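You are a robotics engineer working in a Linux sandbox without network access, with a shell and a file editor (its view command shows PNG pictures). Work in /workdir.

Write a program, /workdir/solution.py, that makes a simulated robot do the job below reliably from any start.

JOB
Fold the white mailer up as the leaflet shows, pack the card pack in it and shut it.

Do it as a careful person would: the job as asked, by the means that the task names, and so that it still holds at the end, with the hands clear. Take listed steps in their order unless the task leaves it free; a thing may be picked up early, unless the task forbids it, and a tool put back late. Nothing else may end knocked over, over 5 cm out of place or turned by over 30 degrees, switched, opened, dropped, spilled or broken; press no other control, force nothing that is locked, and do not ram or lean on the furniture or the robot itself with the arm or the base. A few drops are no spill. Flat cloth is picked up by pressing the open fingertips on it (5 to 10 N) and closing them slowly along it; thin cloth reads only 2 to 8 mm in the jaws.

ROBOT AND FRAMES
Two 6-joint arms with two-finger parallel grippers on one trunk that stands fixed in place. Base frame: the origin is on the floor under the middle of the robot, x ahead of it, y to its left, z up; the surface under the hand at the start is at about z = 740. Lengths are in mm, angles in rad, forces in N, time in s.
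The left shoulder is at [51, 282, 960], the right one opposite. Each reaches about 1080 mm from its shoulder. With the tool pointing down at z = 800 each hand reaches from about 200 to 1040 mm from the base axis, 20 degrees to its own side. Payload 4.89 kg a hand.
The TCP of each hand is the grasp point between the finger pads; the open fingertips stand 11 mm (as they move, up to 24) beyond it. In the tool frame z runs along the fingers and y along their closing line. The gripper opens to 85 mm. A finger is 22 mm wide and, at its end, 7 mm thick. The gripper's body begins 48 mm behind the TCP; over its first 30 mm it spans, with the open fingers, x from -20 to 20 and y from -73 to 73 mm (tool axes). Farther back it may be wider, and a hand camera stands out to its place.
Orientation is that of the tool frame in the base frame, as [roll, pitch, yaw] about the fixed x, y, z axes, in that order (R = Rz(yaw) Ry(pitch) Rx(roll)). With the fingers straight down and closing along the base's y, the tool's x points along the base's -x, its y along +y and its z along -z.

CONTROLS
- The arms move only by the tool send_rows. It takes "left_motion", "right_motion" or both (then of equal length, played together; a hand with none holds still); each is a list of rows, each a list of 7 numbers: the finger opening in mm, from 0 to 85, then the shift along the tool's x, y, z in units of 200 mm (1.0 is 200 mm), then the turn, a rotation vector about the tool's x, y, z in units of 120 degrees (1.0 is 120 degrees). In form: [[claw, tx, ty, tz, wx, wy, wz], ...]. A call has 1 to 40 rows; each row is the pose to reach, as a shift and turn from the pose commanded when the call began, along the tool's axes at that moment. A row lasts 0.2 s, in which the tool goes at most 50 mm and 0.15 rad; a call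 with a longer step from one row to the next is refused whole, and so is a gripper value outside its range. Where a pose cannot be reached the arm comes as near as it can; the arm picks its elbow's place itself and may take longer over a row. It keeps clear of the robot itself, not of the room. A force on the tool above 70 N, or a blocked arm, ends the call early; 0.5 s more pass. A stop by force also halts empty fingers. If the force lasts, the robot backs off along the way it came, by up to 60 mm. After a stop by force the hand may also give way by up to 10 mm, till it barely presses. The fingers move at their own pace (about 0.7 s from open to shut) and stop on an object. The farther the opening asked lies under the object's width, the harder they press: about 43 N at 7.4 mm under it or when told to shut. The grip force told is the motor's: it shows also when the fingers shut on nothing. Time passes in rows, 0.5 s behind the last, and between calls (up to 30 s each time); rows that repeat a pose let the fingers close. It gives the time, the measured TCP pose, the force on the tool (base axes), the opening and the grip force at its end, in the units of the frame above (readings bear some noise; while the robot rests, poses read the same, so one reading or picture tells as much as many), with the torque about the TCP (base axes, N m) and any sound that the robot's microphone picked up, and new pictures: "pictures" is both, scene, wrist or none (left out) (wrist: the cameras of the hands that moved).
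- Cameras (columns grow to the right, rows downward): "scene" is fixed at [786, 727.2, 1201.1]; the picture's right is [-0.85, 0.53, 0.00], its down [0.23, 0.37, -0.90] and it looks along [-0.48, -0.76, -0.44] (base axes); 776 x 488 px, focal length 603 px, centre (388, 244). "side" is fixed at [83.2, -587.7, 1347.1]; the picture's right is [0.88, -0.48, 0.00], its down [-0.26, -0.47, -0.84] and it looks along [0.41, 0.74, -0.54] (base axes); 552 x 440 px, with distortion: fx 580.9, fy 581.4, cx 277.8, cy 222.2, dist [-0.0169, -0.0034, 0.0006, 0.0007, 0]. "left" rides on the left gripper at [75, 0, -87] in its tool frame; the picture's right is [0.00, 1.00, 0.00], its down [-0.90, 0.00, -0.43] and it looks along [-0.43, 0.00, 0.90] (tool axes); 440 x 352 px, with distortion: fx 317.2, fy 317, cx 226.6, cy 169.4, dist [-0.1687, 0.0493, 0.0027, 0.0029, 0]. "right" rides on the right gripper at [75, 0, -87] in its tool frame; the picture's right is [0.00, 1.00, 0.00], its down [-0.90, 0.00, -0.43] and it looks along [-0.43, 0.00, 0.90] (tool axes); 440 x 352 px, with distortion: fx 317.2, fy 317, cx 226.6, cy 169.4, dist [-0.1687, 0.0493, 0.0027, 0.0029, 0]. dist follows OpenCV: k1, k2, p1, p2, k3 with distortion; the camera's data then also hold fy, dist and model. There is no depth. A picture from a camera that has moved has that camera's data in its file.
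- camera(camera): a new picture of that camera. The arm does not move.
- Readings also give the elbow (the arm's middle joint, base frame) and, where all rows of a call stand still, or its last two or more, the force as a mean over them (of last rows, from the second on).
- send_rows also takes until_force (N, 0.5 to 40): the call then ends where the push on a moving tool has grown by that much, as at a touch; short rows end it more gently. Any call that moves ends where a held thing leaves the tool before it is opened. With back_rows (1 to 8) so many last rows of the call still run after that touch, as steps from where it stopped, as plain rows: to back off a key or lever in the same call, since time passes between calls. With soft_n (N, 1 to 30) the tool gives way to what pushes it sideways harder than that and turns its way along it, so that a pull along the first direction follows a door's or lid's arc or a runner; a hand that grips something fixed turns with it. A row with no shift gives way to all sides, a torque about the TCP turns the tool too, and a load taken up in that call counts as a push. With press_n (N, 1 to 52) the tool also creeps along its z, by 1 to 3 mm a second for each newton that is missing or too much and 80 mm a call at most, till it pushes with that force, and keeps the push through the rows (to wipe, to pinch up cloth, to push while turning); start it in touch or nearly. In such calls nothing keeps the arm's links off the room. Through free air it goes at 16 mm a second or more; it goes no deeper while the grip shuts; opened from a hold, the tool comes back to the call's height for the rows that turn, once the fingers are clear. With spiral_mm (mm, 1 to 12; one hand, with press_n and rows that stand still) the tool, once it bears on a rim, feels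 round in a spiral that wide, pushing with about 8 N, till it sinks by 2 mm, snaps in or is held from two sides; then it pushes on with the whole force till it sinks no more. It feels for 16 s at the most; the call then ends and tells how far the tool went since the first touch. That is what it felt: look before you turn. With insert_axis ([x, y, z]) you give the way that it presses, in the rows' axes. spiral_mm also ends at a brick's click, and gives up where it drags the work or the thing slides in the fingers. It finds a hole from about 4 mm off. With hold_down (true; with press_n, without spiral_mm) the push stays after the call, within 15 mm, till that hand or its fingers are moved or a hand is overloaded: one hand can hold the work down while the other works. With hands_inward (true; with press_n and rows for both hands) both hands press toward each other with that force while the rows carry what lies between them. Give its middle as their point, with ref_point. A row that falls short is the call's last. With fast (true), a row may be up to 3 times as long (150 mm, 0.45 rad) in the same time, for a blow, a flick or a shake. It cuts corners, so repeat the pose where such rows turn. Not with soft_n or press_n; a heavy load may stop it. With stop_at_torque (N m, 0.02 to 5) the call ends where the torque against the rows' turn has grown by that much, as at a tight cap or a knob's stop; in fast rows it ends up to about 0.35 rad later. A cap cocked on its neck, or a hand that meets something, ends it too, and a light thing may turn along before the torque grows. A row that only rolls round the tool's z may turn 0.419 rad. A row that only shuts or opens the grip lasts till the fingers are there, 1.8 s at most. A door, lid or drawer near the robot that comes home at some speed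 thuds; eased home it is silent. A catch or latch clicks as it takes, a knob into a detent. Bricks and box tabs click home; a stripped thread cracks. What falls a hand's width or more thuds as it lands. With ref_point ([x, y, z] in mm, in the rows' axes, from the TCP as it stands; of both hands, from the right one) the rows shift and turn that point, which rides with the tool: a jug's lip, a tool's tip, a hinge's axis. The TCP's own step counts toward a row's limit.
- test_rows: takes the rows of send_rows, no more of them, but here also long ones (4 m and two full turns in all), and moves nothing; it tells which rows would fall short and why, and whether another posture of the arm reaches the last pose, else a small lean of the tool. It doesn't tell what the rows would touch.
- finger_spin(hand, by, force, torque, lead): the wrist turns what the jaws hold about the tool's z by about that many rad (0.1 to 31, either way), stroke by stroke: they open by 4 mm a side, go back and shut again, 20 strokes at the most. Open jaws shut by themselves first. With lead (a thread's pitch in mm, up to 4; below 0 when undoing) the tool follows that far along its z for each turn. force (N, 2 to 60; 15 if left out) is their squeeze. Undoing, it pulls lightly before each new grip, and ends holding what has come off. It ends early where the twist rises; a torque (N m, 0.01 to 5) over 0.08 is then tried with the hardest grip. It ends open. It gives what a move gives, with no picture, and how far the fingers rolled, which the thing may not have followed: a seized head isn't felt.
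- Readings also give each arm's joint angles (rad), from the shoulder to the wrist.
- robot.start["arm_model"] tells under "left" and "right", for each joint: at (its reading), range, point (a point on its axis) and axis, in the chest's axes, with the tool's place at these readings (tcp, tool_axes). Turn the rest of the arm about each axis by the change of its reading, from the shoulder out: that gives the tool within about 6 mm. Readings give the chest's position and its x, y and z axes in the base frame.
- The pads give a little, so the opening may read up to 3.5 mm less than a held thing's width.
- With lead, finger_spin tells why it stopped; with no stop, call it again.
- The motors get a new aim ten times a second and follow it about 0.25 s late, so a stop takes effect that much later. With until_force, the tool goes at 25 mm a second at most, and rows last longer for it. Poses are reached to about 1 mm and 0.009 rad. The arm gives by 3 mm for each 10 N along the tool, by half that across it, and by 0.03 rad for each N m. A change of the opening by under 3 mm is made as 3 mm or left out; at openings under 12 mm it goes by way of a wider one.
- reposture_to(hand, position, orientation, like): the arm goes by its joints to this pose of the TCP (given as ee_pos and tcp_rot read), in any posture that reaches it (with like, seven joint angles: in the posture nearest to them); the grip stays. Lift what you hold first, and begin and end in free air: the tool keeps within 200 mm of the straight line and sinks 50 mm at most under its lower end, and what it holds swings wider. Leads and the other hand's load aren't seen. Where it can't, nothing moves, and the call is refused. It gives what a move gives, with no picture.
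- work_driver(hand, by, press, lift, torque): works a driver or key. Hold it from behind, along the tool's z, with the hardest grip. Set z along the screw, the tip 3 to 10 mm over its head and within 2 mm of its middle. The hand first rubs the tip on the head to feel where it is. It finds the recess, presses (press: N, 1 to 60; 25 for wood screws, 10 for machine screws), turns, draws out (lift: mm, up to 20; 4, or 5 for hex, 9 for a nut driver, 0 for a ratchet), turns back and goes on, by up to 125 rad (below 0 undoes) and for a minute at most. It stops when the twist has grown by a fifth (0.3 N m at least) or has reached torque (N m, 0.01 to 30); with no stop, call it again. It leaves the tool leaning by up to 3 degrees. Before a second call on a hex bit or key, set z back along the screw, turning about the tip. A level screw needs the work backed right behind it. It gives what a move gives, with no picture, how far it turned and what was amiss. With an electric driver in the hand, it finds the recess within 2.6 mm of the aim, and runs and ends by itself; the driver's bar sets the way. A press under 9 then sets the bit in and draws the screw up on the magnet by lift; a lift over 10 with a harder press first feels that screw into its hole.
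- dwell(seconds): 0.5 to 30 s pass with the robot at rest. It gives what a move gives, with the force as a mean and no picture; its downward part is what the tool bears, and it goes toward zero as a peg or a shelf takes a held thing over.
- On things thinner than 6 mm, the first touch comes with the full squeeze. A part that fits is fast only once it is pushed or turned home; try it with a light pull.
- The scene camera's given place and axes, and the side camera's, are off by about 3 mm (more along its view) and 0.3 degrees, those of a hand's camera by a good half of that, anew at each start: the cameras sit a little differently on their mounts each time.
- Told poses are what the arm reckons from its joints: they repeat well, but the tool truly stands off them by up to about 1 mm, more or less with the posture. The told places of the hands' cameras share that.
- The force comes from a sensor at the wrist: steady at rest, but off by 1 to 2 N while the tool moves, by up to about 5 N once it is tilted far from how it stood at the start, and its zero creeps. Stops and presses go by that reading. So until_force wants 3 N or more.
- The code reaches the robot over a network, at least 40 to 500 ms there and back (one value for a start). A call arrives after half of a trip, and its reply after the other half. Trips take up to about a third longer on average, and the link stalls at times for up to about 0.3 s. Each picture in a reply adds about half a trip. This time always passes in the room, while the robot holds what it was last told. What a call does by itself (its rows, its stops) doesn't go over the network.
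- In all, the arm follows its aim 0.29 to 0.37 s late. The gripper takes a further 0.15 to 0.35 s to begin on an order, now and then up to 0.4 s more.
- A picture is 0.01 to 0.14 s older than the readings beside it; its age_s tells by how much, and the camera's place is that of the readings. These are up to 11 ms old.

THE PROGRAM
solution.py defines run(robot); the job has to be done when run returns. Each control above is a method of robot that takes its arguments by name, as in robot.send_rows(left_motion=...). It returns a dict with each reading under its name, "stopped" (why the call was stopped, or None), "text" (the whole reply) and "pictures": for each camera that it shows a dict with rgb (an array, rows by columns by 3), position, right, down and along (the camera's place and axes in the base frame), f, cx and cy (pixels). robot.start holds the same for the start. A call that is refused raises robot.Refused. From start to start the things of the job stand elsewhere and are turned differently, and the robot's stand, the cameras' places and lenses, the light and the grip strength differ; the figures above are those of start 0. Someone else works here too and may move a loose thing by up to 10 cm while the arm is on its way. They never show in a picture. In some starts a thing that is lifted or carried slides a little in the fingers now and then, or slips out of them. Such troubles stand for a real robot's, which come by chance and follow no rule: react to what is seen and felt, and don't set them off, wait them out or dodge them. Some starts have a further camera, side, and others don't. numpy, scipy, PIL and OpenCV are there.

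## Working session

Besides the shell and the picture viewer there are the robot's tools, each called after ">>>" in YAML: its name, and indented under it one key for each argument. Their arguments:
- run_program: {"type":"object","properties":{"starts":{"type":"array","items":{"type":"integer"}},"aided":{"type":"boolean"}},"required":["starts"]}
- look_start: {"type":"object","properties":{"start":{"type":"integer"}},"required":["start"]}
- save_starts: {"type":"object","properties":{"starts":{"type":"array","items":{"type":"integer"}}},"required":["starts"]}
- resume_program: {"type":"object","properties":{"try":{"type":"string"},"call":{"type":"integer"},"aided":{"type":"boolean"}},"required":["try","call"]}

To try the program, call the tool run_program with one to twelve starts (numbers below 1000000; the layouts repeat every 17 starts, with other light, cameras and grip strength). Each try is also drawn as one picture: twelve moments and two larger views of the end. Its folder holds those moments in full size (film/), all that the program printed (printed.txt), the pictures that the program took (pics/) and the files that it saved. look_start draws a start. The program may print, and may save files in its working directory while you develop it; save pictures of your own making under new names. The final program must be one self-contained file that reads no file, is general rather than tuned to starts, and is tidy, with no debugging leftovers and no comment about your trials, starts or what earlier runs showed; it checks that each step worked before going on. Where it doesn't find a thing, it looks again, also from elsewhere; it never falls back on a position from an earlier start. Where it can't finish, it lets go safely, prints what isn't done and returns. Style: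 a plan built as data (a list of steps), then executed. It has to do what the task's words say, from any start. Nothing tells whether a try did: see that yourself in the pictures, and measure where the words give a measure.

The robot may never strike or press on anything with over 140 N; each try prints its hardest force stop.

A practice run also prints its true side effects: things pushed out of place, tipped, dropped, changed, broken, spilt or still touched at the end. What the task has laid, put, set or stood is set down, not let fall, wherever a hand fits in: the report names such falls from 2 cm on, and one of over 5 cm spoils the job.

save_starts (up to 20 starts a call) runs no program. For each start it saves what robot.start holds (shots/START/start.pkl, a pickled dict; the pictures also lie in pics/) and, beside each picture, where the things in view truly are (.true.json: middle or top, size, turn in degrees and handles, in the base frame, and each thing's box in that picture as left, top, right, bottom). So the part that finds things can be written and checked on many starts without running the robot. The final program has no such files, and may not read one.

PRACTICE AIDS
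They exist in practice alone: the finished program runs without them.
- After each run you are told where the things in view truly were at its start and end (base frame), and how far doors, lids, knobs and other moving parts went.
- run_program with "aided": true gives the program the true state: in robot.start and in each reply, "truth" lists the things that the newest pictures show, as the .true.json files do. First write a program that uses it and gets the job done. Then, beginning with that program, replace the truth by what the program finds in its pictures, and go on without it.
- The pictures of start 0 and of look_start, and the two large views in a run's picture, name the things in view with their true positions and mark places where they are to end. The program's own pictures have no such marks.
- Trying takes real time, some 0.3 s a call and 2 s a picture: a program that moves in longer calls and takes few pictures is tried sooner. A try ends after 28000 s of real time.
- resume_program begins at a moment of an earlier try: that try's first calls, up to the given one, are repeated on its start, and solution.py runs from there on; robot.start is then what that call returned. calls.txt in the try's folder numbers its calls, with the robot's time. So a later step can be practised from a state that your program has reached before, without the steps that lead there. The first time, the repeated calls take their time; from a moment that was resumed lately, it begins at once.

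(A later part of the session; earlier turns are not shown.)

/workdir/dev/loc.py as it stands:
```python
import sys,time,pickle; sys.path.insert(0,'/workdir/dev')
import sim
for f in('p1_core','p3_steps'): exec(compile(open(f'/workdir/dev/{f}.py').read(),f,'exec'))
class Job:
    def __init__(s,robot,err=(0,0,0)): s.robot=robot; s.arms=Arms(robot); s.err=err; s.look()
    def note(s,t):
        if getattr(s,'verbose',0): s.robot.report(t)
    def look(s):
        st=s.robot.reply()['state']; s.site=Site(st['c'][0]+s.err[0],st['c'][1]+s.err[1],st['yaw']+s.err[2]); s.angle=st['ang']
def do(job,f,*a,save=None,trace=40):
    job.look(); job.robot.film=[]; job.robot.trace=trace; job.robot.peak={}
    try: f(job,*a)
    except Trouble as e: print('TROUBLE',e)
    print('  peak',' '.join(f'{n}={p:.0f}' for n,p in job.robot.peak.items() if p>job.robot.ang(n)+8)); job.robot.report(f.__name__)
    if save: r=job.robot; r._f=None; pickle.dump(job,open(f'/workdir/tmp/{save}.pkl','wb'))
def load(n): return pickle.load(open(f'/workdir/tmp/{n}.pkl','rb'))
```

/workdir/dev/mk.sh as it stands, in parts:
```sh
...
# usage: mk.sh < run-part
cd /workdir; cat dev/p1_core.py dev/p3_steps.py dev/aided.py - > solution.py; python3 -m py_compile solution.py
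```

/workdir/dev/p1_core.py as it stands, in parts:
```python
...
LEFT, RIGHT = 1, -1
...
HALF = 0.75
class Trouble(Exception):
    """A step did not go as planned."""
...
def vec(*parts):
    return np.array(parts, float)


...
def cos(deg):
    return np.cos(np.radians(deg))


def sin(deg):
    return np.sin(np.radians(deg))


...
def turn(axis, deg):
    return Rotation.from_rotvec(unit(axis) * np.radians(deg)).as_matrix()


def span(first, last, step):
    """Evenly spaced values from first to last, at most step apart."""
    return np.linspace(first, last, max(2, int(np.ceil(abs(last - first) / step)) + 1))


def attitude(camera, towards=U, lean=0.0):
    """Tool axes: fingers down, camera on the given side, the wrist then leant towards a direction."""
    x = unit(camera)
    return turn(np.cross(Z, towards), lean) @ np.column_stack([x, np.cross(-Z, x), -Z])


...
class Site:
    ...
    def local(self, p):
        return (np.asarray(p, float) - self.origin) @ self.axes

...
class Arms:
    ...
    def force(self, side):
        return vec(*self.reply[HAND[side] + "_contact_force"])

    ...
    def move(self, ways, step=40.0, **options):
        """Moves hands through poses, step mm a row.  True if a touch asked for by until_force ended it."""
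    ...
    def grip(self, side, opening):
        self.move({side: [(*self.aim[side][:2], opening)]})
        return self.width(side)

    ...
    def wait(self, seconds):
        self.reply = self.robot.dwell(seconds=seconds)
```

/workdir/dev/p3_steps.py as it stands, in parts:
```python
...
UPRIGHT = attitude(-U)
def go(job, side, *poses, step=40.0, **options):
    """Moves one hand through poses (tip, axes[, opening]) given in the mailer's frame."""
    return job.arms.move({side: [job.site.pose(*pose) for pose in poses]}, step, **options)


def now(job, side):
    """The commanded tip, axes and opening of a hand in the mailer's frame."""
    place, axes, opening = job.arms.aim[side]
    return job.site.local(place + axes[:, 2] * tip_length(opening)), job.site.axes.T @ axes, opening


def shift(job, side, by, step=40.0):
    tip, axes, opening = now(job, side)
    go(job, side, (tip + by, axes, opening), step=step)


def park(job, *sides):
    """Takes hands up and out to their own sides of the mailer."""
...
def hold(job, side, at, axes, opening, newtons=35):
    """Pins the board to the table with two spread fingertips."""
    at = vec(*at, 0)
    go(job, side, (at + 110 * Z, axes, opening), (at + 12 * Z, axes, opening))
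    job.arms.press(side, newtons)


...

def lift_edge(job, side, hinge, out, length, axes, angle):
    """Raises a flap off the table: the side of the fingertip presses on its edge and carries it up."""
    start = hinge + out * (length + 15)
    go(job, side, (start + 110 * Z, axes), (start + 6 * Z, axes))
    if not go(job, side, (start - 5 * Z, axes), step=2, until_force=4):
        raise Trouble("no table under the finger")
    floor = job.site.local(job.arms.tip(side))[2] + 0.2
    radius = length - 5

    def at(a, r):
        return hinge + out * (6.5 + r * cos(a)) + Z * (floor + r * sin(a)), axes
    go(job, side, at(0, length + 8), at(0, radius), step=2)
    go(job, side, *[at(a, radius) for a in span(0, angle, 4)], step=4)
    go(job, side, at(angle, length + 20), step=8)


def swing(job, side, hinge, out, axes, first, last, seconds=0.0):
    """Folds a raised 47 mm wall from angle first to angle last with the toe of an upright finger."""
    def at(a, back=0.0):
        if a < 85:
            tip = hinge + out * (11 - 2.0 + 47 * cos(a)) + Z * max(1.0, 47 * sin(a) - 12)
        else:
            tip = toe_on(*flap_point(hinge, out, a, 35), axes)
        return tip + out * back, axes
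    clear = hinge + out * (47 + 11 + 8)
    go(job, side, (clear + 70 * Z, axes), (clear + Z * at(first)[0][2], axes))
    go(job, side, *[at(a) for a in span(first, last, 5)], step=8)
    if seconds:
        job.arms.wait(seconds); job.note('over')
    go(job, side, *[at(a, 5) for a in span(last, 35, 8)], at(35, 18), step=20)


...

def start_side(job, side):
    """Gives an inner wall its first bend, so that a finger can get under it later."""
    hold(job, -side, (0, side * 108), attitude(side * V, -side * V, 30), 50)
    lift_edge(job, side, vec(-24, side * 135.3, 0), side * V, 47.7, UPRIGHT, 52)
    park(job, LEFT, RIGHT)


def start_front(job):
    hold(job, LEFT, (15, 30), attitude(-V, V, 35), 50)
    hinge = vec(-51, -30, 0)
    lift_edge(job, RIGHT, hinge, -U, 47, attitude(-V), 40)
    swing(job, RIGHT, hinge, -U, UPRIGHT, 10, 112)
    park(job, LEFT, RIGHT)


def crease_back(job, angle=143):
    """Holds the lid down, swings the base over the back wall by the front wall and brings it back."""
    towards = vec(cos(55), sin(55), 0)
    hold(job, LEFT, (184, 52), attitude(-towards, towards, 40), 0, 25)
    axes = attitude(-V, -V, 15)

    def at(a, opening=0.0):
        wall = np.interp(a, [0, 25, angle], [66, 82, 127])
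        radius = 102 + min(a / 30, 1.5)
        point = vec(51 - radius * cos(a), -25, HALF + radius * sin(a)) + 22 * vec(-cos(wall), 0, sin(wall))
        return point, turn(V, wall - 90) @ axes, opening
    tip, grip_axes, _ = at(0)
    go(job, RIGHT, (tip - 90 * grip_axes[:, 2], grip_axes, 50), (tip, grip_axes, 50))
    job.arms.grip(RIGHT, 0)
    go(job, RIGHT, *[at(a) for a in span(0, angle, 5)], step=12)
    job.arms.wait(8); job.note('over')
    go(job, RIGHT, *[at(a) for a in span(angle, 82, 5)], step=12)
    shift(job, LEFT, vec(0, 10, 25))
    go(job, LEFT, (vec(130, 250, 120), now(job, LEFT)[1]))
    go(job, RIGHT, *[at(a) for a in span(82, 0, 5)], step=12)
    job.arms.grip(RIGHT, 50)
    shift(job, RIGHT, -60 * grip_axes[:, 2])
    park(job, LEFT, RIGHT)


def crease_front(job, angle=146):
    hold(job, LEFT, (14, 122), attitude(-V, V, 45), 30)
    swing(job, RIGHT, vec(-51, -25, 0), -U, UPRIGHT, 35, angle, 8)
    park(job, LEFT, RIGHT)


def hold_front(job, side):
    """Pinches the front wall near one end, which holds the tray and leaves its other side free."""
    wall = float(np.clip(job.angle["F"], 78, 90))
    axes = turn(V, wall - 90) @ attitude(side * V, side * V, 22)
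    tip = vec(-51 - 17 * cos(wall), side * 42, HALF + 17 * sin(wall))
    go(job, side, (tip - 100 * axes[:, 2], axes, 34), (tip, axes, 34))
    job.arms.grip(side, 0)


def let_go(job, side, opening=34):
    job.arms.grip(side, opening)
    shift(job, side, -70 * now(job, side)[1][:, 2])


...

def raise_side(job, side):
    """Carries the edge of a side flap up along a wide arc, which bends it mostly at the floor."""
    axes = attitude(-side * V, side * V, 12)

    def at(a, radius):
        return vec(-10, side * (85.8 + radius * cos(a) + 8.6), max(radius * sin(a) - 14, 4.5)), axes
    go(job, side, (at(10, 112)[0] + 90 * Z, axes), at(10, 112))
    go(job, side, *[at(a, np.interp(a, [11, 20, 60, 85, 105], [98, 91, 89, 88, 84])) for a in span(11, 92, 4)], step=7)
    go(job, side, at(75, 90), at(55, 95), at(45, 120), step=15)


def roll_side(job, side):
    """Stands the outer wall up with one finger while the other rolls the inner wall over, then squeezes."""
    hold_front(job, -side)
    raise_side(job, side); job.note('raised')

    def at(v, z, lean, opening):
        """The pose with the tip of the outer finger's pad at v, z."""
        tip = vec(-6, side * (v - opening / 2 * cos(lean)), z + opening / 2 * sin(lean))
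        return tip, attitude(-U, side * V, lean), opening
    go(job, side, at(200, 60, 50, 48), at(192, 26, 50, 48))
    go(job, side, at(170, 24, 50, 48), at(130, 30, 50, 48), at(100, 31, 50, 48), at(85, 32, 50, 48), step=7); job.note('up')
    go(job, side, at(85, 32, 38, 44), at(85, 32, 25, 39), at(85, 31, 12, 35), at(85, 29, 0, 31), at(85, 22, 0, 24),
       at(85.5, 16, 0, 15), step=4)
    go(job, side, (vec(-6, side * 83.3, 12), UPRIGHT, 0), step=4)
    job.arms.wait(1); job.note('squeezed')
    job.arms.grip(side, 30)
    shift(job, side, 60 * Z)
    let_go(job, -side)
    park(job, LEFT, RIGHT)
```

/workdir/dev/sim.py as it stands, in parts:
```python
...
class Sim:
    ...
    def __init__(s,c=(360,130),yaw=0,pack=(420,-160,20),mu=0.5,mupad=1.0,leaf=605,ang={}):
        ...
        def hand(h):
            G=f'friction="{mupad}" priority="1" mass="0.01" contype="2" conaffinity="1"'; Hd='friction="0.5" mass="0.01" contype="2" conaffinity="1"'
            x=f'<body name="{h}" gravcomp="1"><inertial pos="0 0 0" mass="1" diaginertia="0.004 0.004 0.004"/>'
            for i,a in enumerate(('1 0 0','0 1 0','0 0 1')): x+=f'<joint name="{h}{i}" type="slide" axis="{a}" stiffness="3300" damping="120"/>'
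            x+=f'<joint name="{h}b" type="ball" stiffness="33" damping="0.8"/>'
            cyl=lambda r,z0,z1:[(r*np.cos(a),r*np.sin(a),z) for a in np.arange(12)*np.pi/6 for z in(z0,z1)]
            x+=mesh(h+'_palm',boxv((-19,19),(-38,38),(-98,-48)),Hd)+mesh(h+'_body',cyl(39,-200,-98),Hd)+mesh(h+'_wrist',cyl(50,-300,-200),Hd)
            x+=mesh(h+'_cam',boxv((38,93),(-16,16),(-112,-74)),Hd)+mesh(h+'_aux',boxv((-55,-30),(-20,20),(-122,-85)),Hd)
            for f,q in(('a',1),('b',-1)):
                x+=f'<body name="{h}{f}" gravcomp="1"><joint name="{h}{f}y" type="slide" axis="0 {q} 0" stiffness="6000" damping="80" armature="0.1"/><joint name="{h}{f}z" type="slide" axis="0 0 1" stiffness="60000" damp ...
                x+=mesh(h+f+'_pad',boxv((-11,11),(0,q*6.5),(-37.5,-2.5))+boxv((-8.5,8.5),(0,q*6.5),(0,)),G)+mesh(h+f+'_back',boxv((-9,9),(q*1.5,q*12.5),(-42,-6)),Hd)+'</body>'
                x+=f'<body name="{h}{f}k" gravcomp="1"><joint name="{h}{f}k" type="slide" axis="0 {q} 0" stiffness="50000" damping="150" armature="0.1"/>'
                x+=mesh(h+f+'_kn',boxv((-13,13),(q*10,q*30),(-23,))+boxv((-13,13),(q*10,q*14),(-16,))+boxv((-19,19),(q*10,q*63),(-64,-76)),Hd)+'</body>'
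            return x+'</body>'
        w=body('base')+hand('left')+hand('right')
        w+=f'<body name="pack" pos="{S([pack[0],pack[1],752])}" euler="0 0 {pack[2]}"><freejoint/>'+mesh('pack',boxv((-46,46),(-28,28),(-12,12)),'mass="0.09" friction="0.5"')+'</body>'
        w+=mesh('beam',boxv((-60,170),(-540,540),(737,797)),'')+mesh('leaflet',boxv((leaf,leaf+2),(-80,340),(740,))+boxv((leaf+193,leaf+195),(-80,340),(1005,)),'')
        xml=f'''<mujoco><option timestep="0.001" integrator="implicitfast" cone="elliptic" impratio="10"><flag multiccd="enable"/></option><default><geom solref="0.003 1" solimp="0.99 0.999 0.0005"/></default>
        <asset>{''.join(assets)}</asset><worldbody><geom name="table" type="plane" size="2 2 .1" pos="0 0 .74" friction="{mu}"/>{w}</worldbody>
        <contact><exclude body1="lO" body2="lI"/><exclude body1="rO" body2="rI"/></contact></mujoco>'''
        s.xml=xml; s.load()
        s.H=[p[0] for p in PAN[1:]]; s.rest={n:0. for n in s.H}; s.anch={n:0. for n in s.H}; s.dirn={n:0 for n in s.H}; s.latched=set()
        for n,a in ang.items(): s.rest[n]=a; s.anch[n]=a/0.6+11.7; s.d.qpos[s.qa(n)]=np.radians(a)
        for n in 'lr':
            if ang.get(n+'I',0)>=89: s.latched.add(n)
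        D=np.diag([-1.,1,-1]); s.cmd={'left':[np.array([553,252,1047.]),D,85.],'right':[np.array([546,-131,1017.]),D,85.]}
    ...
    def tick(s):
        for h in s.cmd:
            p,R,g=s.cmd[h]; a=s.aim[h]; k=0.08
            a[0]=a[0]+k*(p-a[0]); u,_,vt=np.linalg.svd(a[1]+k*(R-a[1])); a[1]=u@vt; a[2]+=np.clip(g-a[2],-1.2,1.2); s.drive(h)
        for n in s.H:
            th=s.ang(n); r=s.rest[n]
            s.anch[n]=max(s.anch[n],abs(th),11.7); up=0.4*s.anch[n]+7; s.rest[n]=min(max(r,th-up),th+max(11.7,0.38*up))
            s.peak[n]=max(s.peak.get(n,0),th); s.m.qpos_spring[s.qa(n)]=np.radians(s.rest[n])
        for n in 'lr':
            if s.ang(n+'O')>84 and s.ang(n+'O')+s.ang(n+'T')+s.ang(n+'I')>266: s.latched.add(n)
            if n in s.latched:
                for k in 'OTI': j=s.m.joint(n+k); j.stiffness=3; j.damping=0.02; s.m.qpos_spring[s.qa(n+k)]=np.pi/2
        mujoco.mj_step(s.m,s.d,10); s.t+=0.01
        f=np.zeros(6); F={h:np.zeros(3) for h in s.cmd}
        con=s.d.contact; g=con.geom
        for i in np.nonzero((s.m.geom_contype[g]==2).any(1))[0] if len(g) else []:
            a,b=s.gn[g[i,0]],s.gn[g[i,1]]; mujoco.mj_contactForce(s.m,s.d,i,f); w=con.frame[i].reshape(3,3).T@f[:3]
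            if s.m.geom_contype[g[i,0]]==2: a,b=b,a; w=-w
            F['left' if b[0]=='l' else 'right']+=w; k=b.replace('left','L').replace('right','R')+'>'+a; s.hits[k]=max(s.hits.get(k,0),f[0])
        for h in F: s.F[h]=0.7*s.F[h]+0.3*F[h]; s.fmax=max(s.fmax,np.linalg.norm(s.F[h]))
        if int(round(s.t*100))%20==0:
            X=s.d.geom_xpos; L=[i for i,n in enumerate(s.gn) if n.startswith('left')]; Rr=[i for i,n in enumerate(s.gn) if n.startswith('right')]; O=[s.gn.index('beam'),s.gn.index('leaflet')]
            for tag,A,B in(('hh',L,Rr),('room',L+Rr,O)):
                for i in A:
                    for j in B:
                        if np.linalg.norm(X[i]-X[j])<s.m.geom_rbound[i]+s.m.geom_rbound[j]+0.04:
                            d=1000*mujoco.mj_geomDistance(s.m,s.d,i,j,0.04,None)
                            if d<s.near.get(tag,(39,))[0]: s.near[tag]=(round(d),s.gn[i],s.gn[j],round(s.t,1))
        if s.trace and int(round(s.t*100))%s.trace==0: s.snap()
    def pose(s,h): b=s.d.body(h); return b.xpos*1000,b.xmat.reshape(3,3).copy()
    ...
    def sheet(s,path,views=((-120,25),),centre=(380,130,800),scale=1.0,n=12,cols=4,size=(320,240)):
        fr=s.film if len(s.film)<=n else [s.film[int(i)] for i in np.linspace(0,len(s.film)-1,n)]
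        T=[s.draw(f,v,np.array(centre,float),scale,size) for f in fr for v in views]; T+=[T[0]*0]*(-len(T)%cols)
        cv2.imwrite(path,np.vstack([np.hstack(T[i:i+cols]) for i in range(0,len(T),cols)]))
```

>>> run_program:
  starts: [13]
  aided: true

```text
start 13: the program ran to its end; ended at 264 s after 182 calls; force stops 0; side effects: none; picture: runs/018_start13/film.png
truly, at the start (base frame, mm): white mailer middle [439.0, 173.0, 741.0], turned -93.0 degrees; card pack middle [502.0, -143.0, 752.0], turned -71.0 degrees; white mailer inside top [443.0, 173.0, 742.0], turned -93.0 degrees; white mailer right lid wing middle [584.0, 71.0, 741.0], turned to 0.0 degrees (shut 90.0, open 0.0); white mailer right back ear middle [506.0, 64.0, 741.0], turned to 0.0 degrees (shut 90.0, open 0.0); white mailer right inner wall middle [431.0, 13.0, 741.0], turned to 0.0 degrees (shut 90.0, open 0.0); white mailer left inner wall middle [447.0, 333.0, 741.0], turned to 0.0 degrees (shut 90.0, open 0.0); white mailer right wall top middle [432.0, 38.0, 741.0], turned to -0.0 degrees (shut 90.0, open 0.0); white mailer left wall top middle [446.0, 308.0, 741.0], turned to -0.0 degrees (shut 90.0, open 0.0); white mailer left back ear middle [517.0, 274.0, 741.0], turned to 0.0 degrees (shut 90.0, open 0.0); white mailer right outer wall middle [433.0, 64.0, 741.0], turned to -0.0 degrees (shut 90.0, open 0.0); mailer leaflet middle [818.0, 147.0, 873.0], turned -109.0 degrees; white mailer tuck flap middle [657.0, 162.0, 741.0], turned to -0.0 degrees (shut 90.0, open 0.0); white mailer left outer wall middle [444.0, 282.0, 741.0], turned to -0.0 degrees (shut 90.0, open 0.0); white mailer lid middle [586.0, 166.0, 741.0], turned to -0.0 degrees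 (shut 90.0, open 0.0); white mailer left lid wing middle [593.0, 260.0, 741.0], turned to 0.0 degrees (shut 90.0, open 0.0)
truly, at the end (base frame, mm): white mailer middle [443.0, 174.0, 741.0], turned -92.0 degrees; card pack middle [502.0, -143.0, 752.0], turned -71.0 degrees; white mailer inside top [447.0, 174.0, 742.0], turned -92.0 degrees; white mailer left inner wall middle [448.0, 334.0, 741.0], turned to -0.0 degrees (shut 90.0, open 0.0); white mailer right inner wall middle [437.0, 13.0, 741.0], turned to -0.0 degrees (shut 90.0, open 0.0); white mailer left wall top middle [447.0, 309.0, 741.0], turned to -0.0 degrees (shut 90.0, open 0.0); white mailer right wall top middle [438.0, 39.0, 741.0], turned to -0.0 degrees (shut 90.0, open 0.0); white mailer left outer wall middle [446.0, 283.0, 741.0], turned to 0.0 degrees (shut 90.0, open 0.0); white mailer right outer wall middle [439.0, 64.0, 741.0], turned to 0.1 degrees (shut 90.0, open 0.0); white mailer left front ear middle [373.0, 281.0, 741.0], turned to 0.0 degrees (shut 90.0, open 0.0); white mailer right front ear middle [366.0, 71.0, 741.0], turned to -0.0 degrees (shut 90.0, open 0.0); white mailer left back ear middle [519.0, 277.0, 741.0], turned to 0.1 degrees (shut 90.0, open 0.0); white mailer right back ear middle [512.0, 66.0, 741.0], turned to 0.0 degrees (shut 90.0, open 0.0); white mailer left lid wing middle [595.0, 264.0, 741.0], turned to 0.0 degrees (shut 90.0, open 0.0); white mailer right lid wing middle [589.0, 74.0, 741.0], turned to -0.0 degrees (shut 90.0, open 0.0); white mailer front wall middle [368.0, 176.0, 741.0], turned to 0.0 degrees (shut 90.0, open 0.0)
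truly, parts that move: white mailer right lid wing turns from 90 (shut) to 0 (open) degrees: 0 at the start, 0 to 0 on the way, -0 at the end; white mailer right back ear turns from 90 (shut) to 0 (open) degrees: 0 at the start, 0 to 0 on the way, 0 at the end; white mailer right inner wall turns from 90 (shut) to 0 (open) degrees: 0 at the start, 0 to 0 on the way, -0 at the end; white mailer left inner wall turns from 90 (shut) to 0 (open) degrees: 0 at the start, 0 to 0 on the way, -0 at the end; white mailer right wall top turns from 90 (shut) to 0 (open) degrees: -0 at the start, -0 to -0 on the way, -0 at the end; white mailer left wall top turns from 90 (shut) to 0 (open) degrees: -0 at the start, -0 to -0 on the way, -0 at the end; white mailer left back ear turns from 90 (shut) to 0 (open) degrees: 0 at the start, 0 to 0.1 on the way, 0.1 at the end; white mailer right outer wall turns from 90 (shut) to 0 (open) degrees: -0 at the start, -0 to 0.1 on the way, 0.1 at the end
    -0.3 ] [-1.  -0.9  0.7]
0 0.2 1.5 tip [-103.6   -0.5] F [-0.8 -0.1] [-3.8  1.5] [-0.6 -0.2] angle 0.0 439.0
0 0.2 2.5 tip [-103.2   -0.4] F [-0.7 -0.1] [-5.   0.9] [-4.8 -0.3] angle 9.4 439.0
0 0.2 3.5 tip [-102.6   -0.3] F [-0.2  0.7] [-5.9  1.4] [-4.9 -1.1] angle 9.4 439.0
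0 0.2 5 tip [-101.8    0. ] F [-0.2  1.5] [-6.9  1.4] [-7.1 -0.1] angle 7.9 440.0
0 0.2 6.5 tip [-101.1   -0.4] F [-0.2  1.3] [-9.9  1.6] [-8.7 -0.9] angle 8.1 441.0
0 0.2 8 tip [-100.1   -0.5] F [-0.1  0.7] [-10.8   1.2] [-10.6  -0.1] angle 7.7 441.0
0 0.7 3.5 tip [-1.007e+02 -1.000e-01] F [-0.4 -0.2] [-0.3 -0.3] [-0.8 -0.4] angle 0.0 442.0
0 0.7 5 tip [-1.002e+02 -1.000e-01] F [-0.8  0.1] [-2.6  1. ] [-0.5  0.2] angle 0.3 442.0
0 -0.5 3.5 tip [-101.1   -0.5] F [0.6 1.1] [-1.9  2.3] [-0.2  0.2] angle 1.3 442.0
0 -0.5 5 tip [-100.4   -0.5] F [-0.7  1.6] [-5.5  2.7] [-4.8 -1.6] angle 9.2 442.0
0 -0.5 7 tip [-99.8  -0.6] F [-0.1  0.7] [-8.2  3.8] [-7.6 -0.5] angle 7.2 442.0
0 0 -2 tip [-101.8    0. ] F [0.5 0.8] [-0.7 -0.8] [0.1 0.7] angle 0.1 442.0
0 0 -3 tip [-101.2   -0.2] F [-0.6  0.4] [-0.7  0.3] [0.  0.1] angle 0.1 442.0
0 0 -5 tip [-100.3   -0.2] F [-1.1  0.7] [-1.1  0.2] [-0.8 -0.2] angle 0.0 442.0
[3 look] t=135 [442.0, 174.0, 741.0] -2.0  F [-2  0 36] [0 0 0] w 52 0
touch [-112.85  -30.06    0.13] [ 0.1 -0.8  0.4]
8 0.2 1.5 tip [-1.037e+02  1.000e-01] F [0.1 0.1] [-1.8  0.2] [0.  0.2] angle 0.4 442.0
8 0.2 2.5 tip [-103.4    0.7] F [-0.3  1.2] [-3.8  0.2] [-3.8 -1.7] angle 9.5 442.0
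8 0.2 3.5 tip [-103.1    0.4] F [-0.2  0.3] [-5.1  0.6] [-4.7 -1. ] angle 9.1 442.0
8 0.2 5 tip [-102.4    0.4] F [-0.3 -0.5] [-6.7  2.1] [-7.4 -1. ] angle 8.3 443.0
8 0.2 6.5 tip [-101.6    0.5] F [-0.5  0.9] [-8.6  2. ] [-1.  -0.1] angle 0.0 443.0
8 0.2 8 tip [-1.012e+02  1.000e-01] F [-0.6  0.4] [-11.5   0.6] [-12.2   0.1] angle 7.4 443.0
8 0.7 3.5 tip [-101.7    0.7] F [-0.8  0.2] [-2.9  0.2] [0.1 0. ] angle 0.3 443.0
8 0.7 5 tip [-101.6    0.6] F [-0.1  0.3] [-6.   0.6] [-4.4 -0.7] angle 9.1 443.0
8 -0.5 3.5 tip [-102.2   -0.2] F [-1.6  2.7] [-3.7  1.9] [-2.5 -1. ] angle 0.2 443.0
8 -0.5 5 tip [-1.02e+02  1.00e-01] F [-1.6  2.5] [-7.3  3.2] [-5.3 -1. ] angle 7.7 443.0
8 -0.5 7 tip [-101.7   -0. ] F [-0.5  1.5] [-10.7   4.4] [-9.9  0.7] angle 7.0 444.0
8 0 -2 tip [-106.8   -0.2] F [-1.1  2.9] [-2.2  3.4] [-0.2 -0.1] angle 0.1 444.0
8 0 -3 tip [-102.1    0. ] F [-0.4  2. ] [-4.2  2.2] [ 0.2 -0.4] angle 0.4 444.0
8 0 -5 tip [-101.8    0.2] F [-0.1 -0.8] [-5.3  0.1] [-4.3 -1.3] angle 9.9 444.0
```

```bash
cd /workdir
python3 - <<'EOF'
s=open('dev/p3_steps.py').read()
a=s.index('def lift_edge'); b=s.index('def swing')
s=s[:a]+'''def touch_down(job, side, depth):
    """Lowers a hand gently until it bears on something, and gives the height of its tip there."""
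    tip, axes, opening = now(job, side)
    if not go(job, side, (tip - depth * Z, axes, opening), step=2, until_force=4):
        raise Trouble("the hand touched nothing")
    return job.site.local(job.arms.tip(side))[2]


def lift_edge(job, side, hinge, out, length, axes, angle):
    """Raises a flap off the table: the side of the fingertip presses on its edge and carries it up."""
    start = hinge + out * (length + 14)
    go(job, side, (start + 110 * Z, axes), (start + 7 * Z, axes))
    floor = touch_down(job, side, 14) + 0.2

    def at(a, r):
        return hinge + out * (6.5 + r * cos(a)) + Z * (floor + r * sin(a)), axes
    radius = length - 2
    go(job, side, at(0, length + 7), at(0, radius), step=2)
    while (push := job.arms.force(side) @ job.site.axes @ out) < 6.3:
        radius -= np.clip((7.5 - push) / 1.7, 1, 3)
        if radius < length - 12:
            raise Trouble("the finger did not catch the edge")
        go(job, side, at(0, radius), step=2)
    go(job, side, *[at(a, radius) for a in span(0, angle, 4)], step=4)
    go(job, side, at(angle, length + 20), step=8)


'''+s[b:]
a=s.index('def start_side'); b=s.index('def start_front')
s=s[:a]+s[b:]
a=s.index('def crease_back'); b=s.index('def crease_front')
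s=s[:a]+'''def crease_back(job, angle=147):
    """Holds the lid down, swings the base over the back wall by the front wall and brings it back."""
    towards = vec(cos(60), sin(60), 0)
    hold(job, LEFT, (182, 52), attitude(-towards, towards, 40), 0, 30)
    axes = attitude(-V, -V, 15)
    reach = 22.0

    def at(a, wall=None, opening=0.0):
        wall = wall or np.interp(a, [0, 25, angle], [70, 84, 130])
        point = vec(51 - 102 * cos(a), -25, HALF + 102 * sin(a)) + reach * vec(-cos(wall), 0, sin(wall))
        return point, turn(V, wall - 90) @ axes, opening
    tip, grip_axes, _ = at(0)
    go(job, RIGHT, (tip - 90 * grip_axes[:, 2], grip_axes, 50), (tip, grip_axes, 50))
    job.arms.grip(RIGHT, 0)
    shift(job, RIGHT, 3 * Z)
    reach = (touch_down(job, RIGHT, 16) - HALF) / sin(70); print('reach', reach)
    go(job, RIGHT, *[at(a) for a in span(0, angle, 5)], step=12)
    job.arms.wait(12); job.note('over')
    go(job, RIGHT, *[at(a) for a in span(angle, 84, 5)], step=12)
    shift(job, LEFT, vec(0, 10, 25))
    go(job, LEFT, (vec(130, 250, 120), now(job, LEFT)[1]))
    go(job, RIGHT, *[at(a, 102) for a in span(84, 5, 5)], at(1, 100), at(1, 68), step=12)
    let_go(job, RIGHT, 50)
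    park(job, LEFT, RIGHT)


'''+s[b:]
s=s.replace("-U, UPRIGHT, 35, angle, 8)","-U, UPRIGHT, 20, angle, 12)")
a=s.index('def raise_side'); b=s.index('def roll_side')
s=s[:a]+'''def raise_side(job, side):
    """Tips the tray so that a finger gets under a side flap, and carries its edge up along a wide arc."""
    def at(a, radius):
        lean = np.interp(a, [30, 60], [35, 12])
        face = radius * vec(0, side * cos(a), sin(a)) + vec(-10, side * 85.8, 0)
        axes = attitude(-side * V, side * V, lean)
        return face - 11 * axes[:, 0] + 15 * axes[:, 2], axes
    tip, axes, _ = level = now(job, -side)
    pivot, roll = vec(0, -side * 86.5, 0), turn(side * U, 7)
    go(job, -side, (pivot + roll @ (tip - pivot), roll @ axes), step=4)
    first, lifted = at(17, 118), at(27, 96)
    go(job, side, (first[0] + 90 * Z, first[1]), first)
    go(job, side, at(17, 100), at(19, 96), at(23, 95), lifted, step=5); job.note('under')
    job.arms.move({-side: [job.site.pose(*level)], side: [job.site.pose(*at(29, 92))]}, step=3)
    go(job, side, *[at(a, np.interp(a, [29, 60, 92], [92, 88, 86])) for a in span(29, 92, 4)], step=7)
    go(job, side, at(75, 88), at(55, 95), at(45, 125), step=15)


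'''+s[b:]
s=s.replace("    go(job, side, (tip - 100 * axes[:, 2], axes, 34), (tip, axes, 34))\n    job.arms.grip(side, 0)\n","    go(job, side, (tip - 100 * axes[:, 2], axes, 34), (tip, axes, 34))\n    job.arms.grip(side, 0)\n    shift(job, side, 2 * Z)\n    touch_down(job, side, 12)\n")
open('dev/p3_steps.py','w').write(s)
EOF
cat > tmp/t1.py <<'EOF'
exec(open('dev/loc.py').read())
job=Job(sim.Sim(mupad=0.8)); park(job,LEFT,RIGHT)
do(job,start_front); do(job,crease_back); do(job,crease_front,save='cf')
do(job,fold_ears,RIGHT);do(job,fold_ears,LEFT,save='ears'); job.verbose=1
do(job,roll_side,RIGHT,save='r',trace=20); job.robot.film=job.robot.film[35:-45]; job.robot.sheet('tmp/b.png',views=((-178,15),),centre=(380,20,790),scale=1.0,n=15,cols=5,size=(256,170))
job.verbose=0; do(job,roll_side,LEFT,save='tray')
EOF
time python3 tmp/t1.py
```

```text
  peak F=109
[start_front] t=35 c=[360.5 130. ] yaw=0.2 tilt=0 | F=58 | latched
     hits La_pad>base:10.3 Lb_pad>base:11.8 Ra_pad>table:1.8 Rb_pad>table:1.6 Rb_pad>F:7.9 Ra_pad>F:3.4
     near {'room': (0, 'righta_kn', 'beam', 11.6), 'hh': (0, 'left_cam', 'right_body', 28.8)}
reach 22.15485820791052
  peak F=86 B=142 Lid=9
[crease_back] t=70 c=[356.4 135. ] yaw=0.5 tilt=0 | F=35 B=77 | latched
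     hits Lb_pad>Lid:19.5 La_pad>Lid:18.1 Ra_pad>F:35.0 Rb_pad>F:156.8 La_kn>lfe:0.8 Rb_pad>base:174.8 Ra_pad>base:31.7 Ra_kn>F:0.1
     near {'room': (0, 'left_palm', 'leaflet', 38.8)}
  peak F=139
[crease_front] t=93 c=[359.2 134.8] yaw=1.6 tilt=0 | F=76 B=77 lfe=-6 | latched
     hits La_pad>lO:9.3 Lb_pad>lO:7.3 Rb_pad>F:1.9 Ra_pad>F:5.2
  peak rfe=147 rbe=134
[fold_ears] t=127 c=[356.5 150.7] yaw=1.5 tilt=0 | F=76 B=77 lfe=-6 rfe=81 rbe=73 | latched
     hits Lb_pad>table:8.2 La_pad>F:40.4 Lb_pad>F:39.4 La_back>F:28.8 Lb_back>F:8.1 Ra_pad>rfe:3.2 Ra_back>rfe:1.4 Ra_pad>rbe:1.9 Ra_back>rbe:1.6
     near {'room': (33, 'right_cam', 'beam', 101.8)}
  peak lfe=151 lbe=145
[fold_ears] t=161 c=[356.6 148.3] yaw=1.4 tilt=0 | F=77 B=77 lfe=84 lbe=80 rfe=81 rbe=73 | latched
     hits Ra_pad>F:37.0 Rb_pad>F:37.4 Ra_back>F:16.4 Rb_back>F:24.6 Lb_pad>lfe:3.7 Lb_back>lfe:1.9 Lb_pad>lbe:3.7 Lb_back>lbe:2.0
     near {'room': (23, 'left_cam', 'beam', 135.8)}
[under] t=174 c=[358.9 148.8] yaw=2.9 tilt=0 | F=78 B=77 lfe=84 lbe=80 rfe=81 rbe=73 | latched
     hits Lb_pad>F:36.1 La_pad>F:35.6
[raised] t=181 c=[356.4 143.7] yaw=1.6 tilt=0 | F=79 B=77 lfe=84 lbe=80 rfe=81 rbe=73 | latched
     hits La_pad>F:37.5 Lb_pad>F:34.8
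[up] t=189 c=[357.  143.1] yaw=1.4 tilt=0 | F=78 B=77 lfe=84 lbe=80 rfe=96 rbe=73 | latched
     hits La_pad>F:37.2 Lb_pad>F:36.2 Rb_pad>rfe:0.2
[squeezed] t=194 c=[356.3 142.9] yaw=1.2 tilt=0 | F=79 B=77 lfe=84 lbe=80 rfe=95 rbe=73 | latched
     hits La_pad>F:37.2 Lb_pad>F:37.1 Rb_pad>rfe:25.0 Ra_pad>rfe:20.2
  peak rfe=104
[roll_side] t=201 c=[356.8 142.5] yaw=1.6 tilt=0 | F=77 B=77 lfe=84 lbe=80 rfe=81 rbe=73 | latched
     hits La_pad>F:36.2 Lb_pad>F:33.9 Ra_pad>rfe:20.1 Rb_pad>rfe:24.5
  peak 
[roll_side] t=240 c=[357.8 132.9] yaw=1.7 tilt=0 | F=77 B=77 lfe=84 lbe=80 rfe=81 rbe=73 | latched
     hits Ra_pad>F:38.8 Rb_pad>F:39.0 Ra_back>F:16.5 Rb_back>F:25.4 La_pad>lfe:20.0 Lb_pad>lfe:25.2
real	1m2.924s
user	1m2.859s
sys	0m0.110s
```

```bash
cd /workdir; python3 - <<'EOF'
s=open('dev/sim.py').read()
s=s.replace('impratio="10"','impratio="100"').replace('''G=f'friction="{mupad}" priority''','''G=f'condim="4" friction="{mupad} 0.008" priority''')
s=s.replace("if d<s.near.get(tag,(39,))[0]:","if d!=0 and d<s.near.get(tag,(39,))[0]:")
open('dev/sim.py','w').write(s)
EOF
time python3 tmp/t1.py
```

```text
  peak F=110
[start_front] t=35 c=[360.1 130. ] yaw=0.0 tilt=0 | F=59 | latched
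     hits La_pad>base:10.0 Lb_pad>base:11.2 Ra_pad>table:1.8 Rb_pad>table:1.6 Rb_pad>F:4.6 Ra_pad>F:1.7
     near {'room': (31, 'righta_kn', 'beam', 12.6), 'hh': (19, 'left_cam', 'right_aux', 28.2)}
reach 22.15726003233699
  peak F=87 B=143 Lid=8
[crease_back] t=70 c=[354.8 139.2] yaw=0.6 tilt=0 | F=35 B=78 | latched
     hits Lb_pad>Lid:18.2 La_pad>Lid:21.2 Ra_pad>F:38.0 Rb_pad>F:43.3 La_kn>lfe:0.3 Rb_pad>base:46.1 Ra_pad>base:35.9 Ra_kn>F:0.1
     near {'room': (14, 'leftb_kn', 'leaflet', 38.6)}
  peak F=141
[crease_front] t=93 c=[355.9 139. ] yaw=1.0 tilt=0 | F=77 B=78 lfe=-6 | latched
     hits La_pad>lO:9.0 Lb_pad>lO:9.5 Rb_pad>F:4.1 Ra_pad>F:4.5
  peak rfe=148 rbe=145
[fold_ears] t=127 c=[353.9 139.9] yaw=1.0 tilt=0 | F=77 B=78 lfe=-6 rfe=82 rbe=80 | latched
     hits Lb_pad>table:6.2 La_pad>F:41.6 Lb_pad>F:41.7 Lb_back>F:1.6 Ra_pad>rfe:1.4 Ra_back>rfe:1.4 Ra_pad>rbe:2.2 Ra_back>rbe:1.7
     near {'room': (29, 'right_cam', 'beam', 101.6)}
  peak lfe=153 lbe=151
[fold_ears] t=160 c=[353.7 145.6] yaw=1.0 tilt=0 | F=78 B=78 lfe=85 lbe=83 rfe=82 rbe=80 | latched
     hits Ra_pad>F:37.3 Rb_pad>F:36.2 Ra_back>F:16.8 Rb_back>F:26.1 Lb_pad>lfe:3.5 Lb_back>lfe:2.6 Lb_pad>lbe:3.0 Lb_back>lbe:2.2
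     near {'room': (23, 'left_cam', 'beam', 135.2)}
[under] t=174 c=[355.9 146.6] yaw=2.5 tilt=0 | F=78 B=78 lfe=85 lbe=83 rfe=82 rbe=80 | latched
     hits Lb_pad>F:38.5 La_pad>F:38.4
[raised] t=181 c=[355.1 143.1] yaw=1.5 tilt=0 | F=78 B=78 lfe=85 lbe=83 rfe=82 rbe=80 | latched
     hits La_pad>F:31.0 Lb_pad>F:29.6
[up] t=188 c=[354.9 142.9] yaw=1.4 tilt=0 | F=78 B=78 lfe=85 lbe=83 rfe=93 rbe=80 | latched
     hits La_pad>F:5.7 Lb_pad>F:4.1 Rb_pad>rfe:0.2
[squeezed] t=193 c=[354.9 142.9] yaw=1.4 tilt=0 | F=79 B=78 lfe=85 lbe=83 rfe=91 rbe=80 | latched
     hits La_pad>F:6.1 Lb_pad>F:4.1 Rb_pad>rfe:24.9 Ra_pad>rfe:20.1
  peak rfe=101
[roll_side] t=200 c=[354.8 142.9] yaw=1.4 tilt=0 | F=78 B=78 lfe=85 lbe=83 rfe=82 rbe=80 | latched
     hits La_pad>F:6.4 Lb_pad>F:4.0 Ra_pad>rfe:19.0 Rb_pad>rfe:24.3
  peak lfe=100
[roll_side] t=240 c=[356.1 145.6] yaw=1.1 tilt=0 | F=78 B=78 lfe=85 lbe=83 rfe=82 rbe=80 | latched
     hits Ra_pad>F:39.0 Rb_pad>F:38.5 La_pad>lfe:24.8 Lb_pad>lfe:19.9
real	1m40.785s
user	1m40.257s
sys	0m0.053s
```

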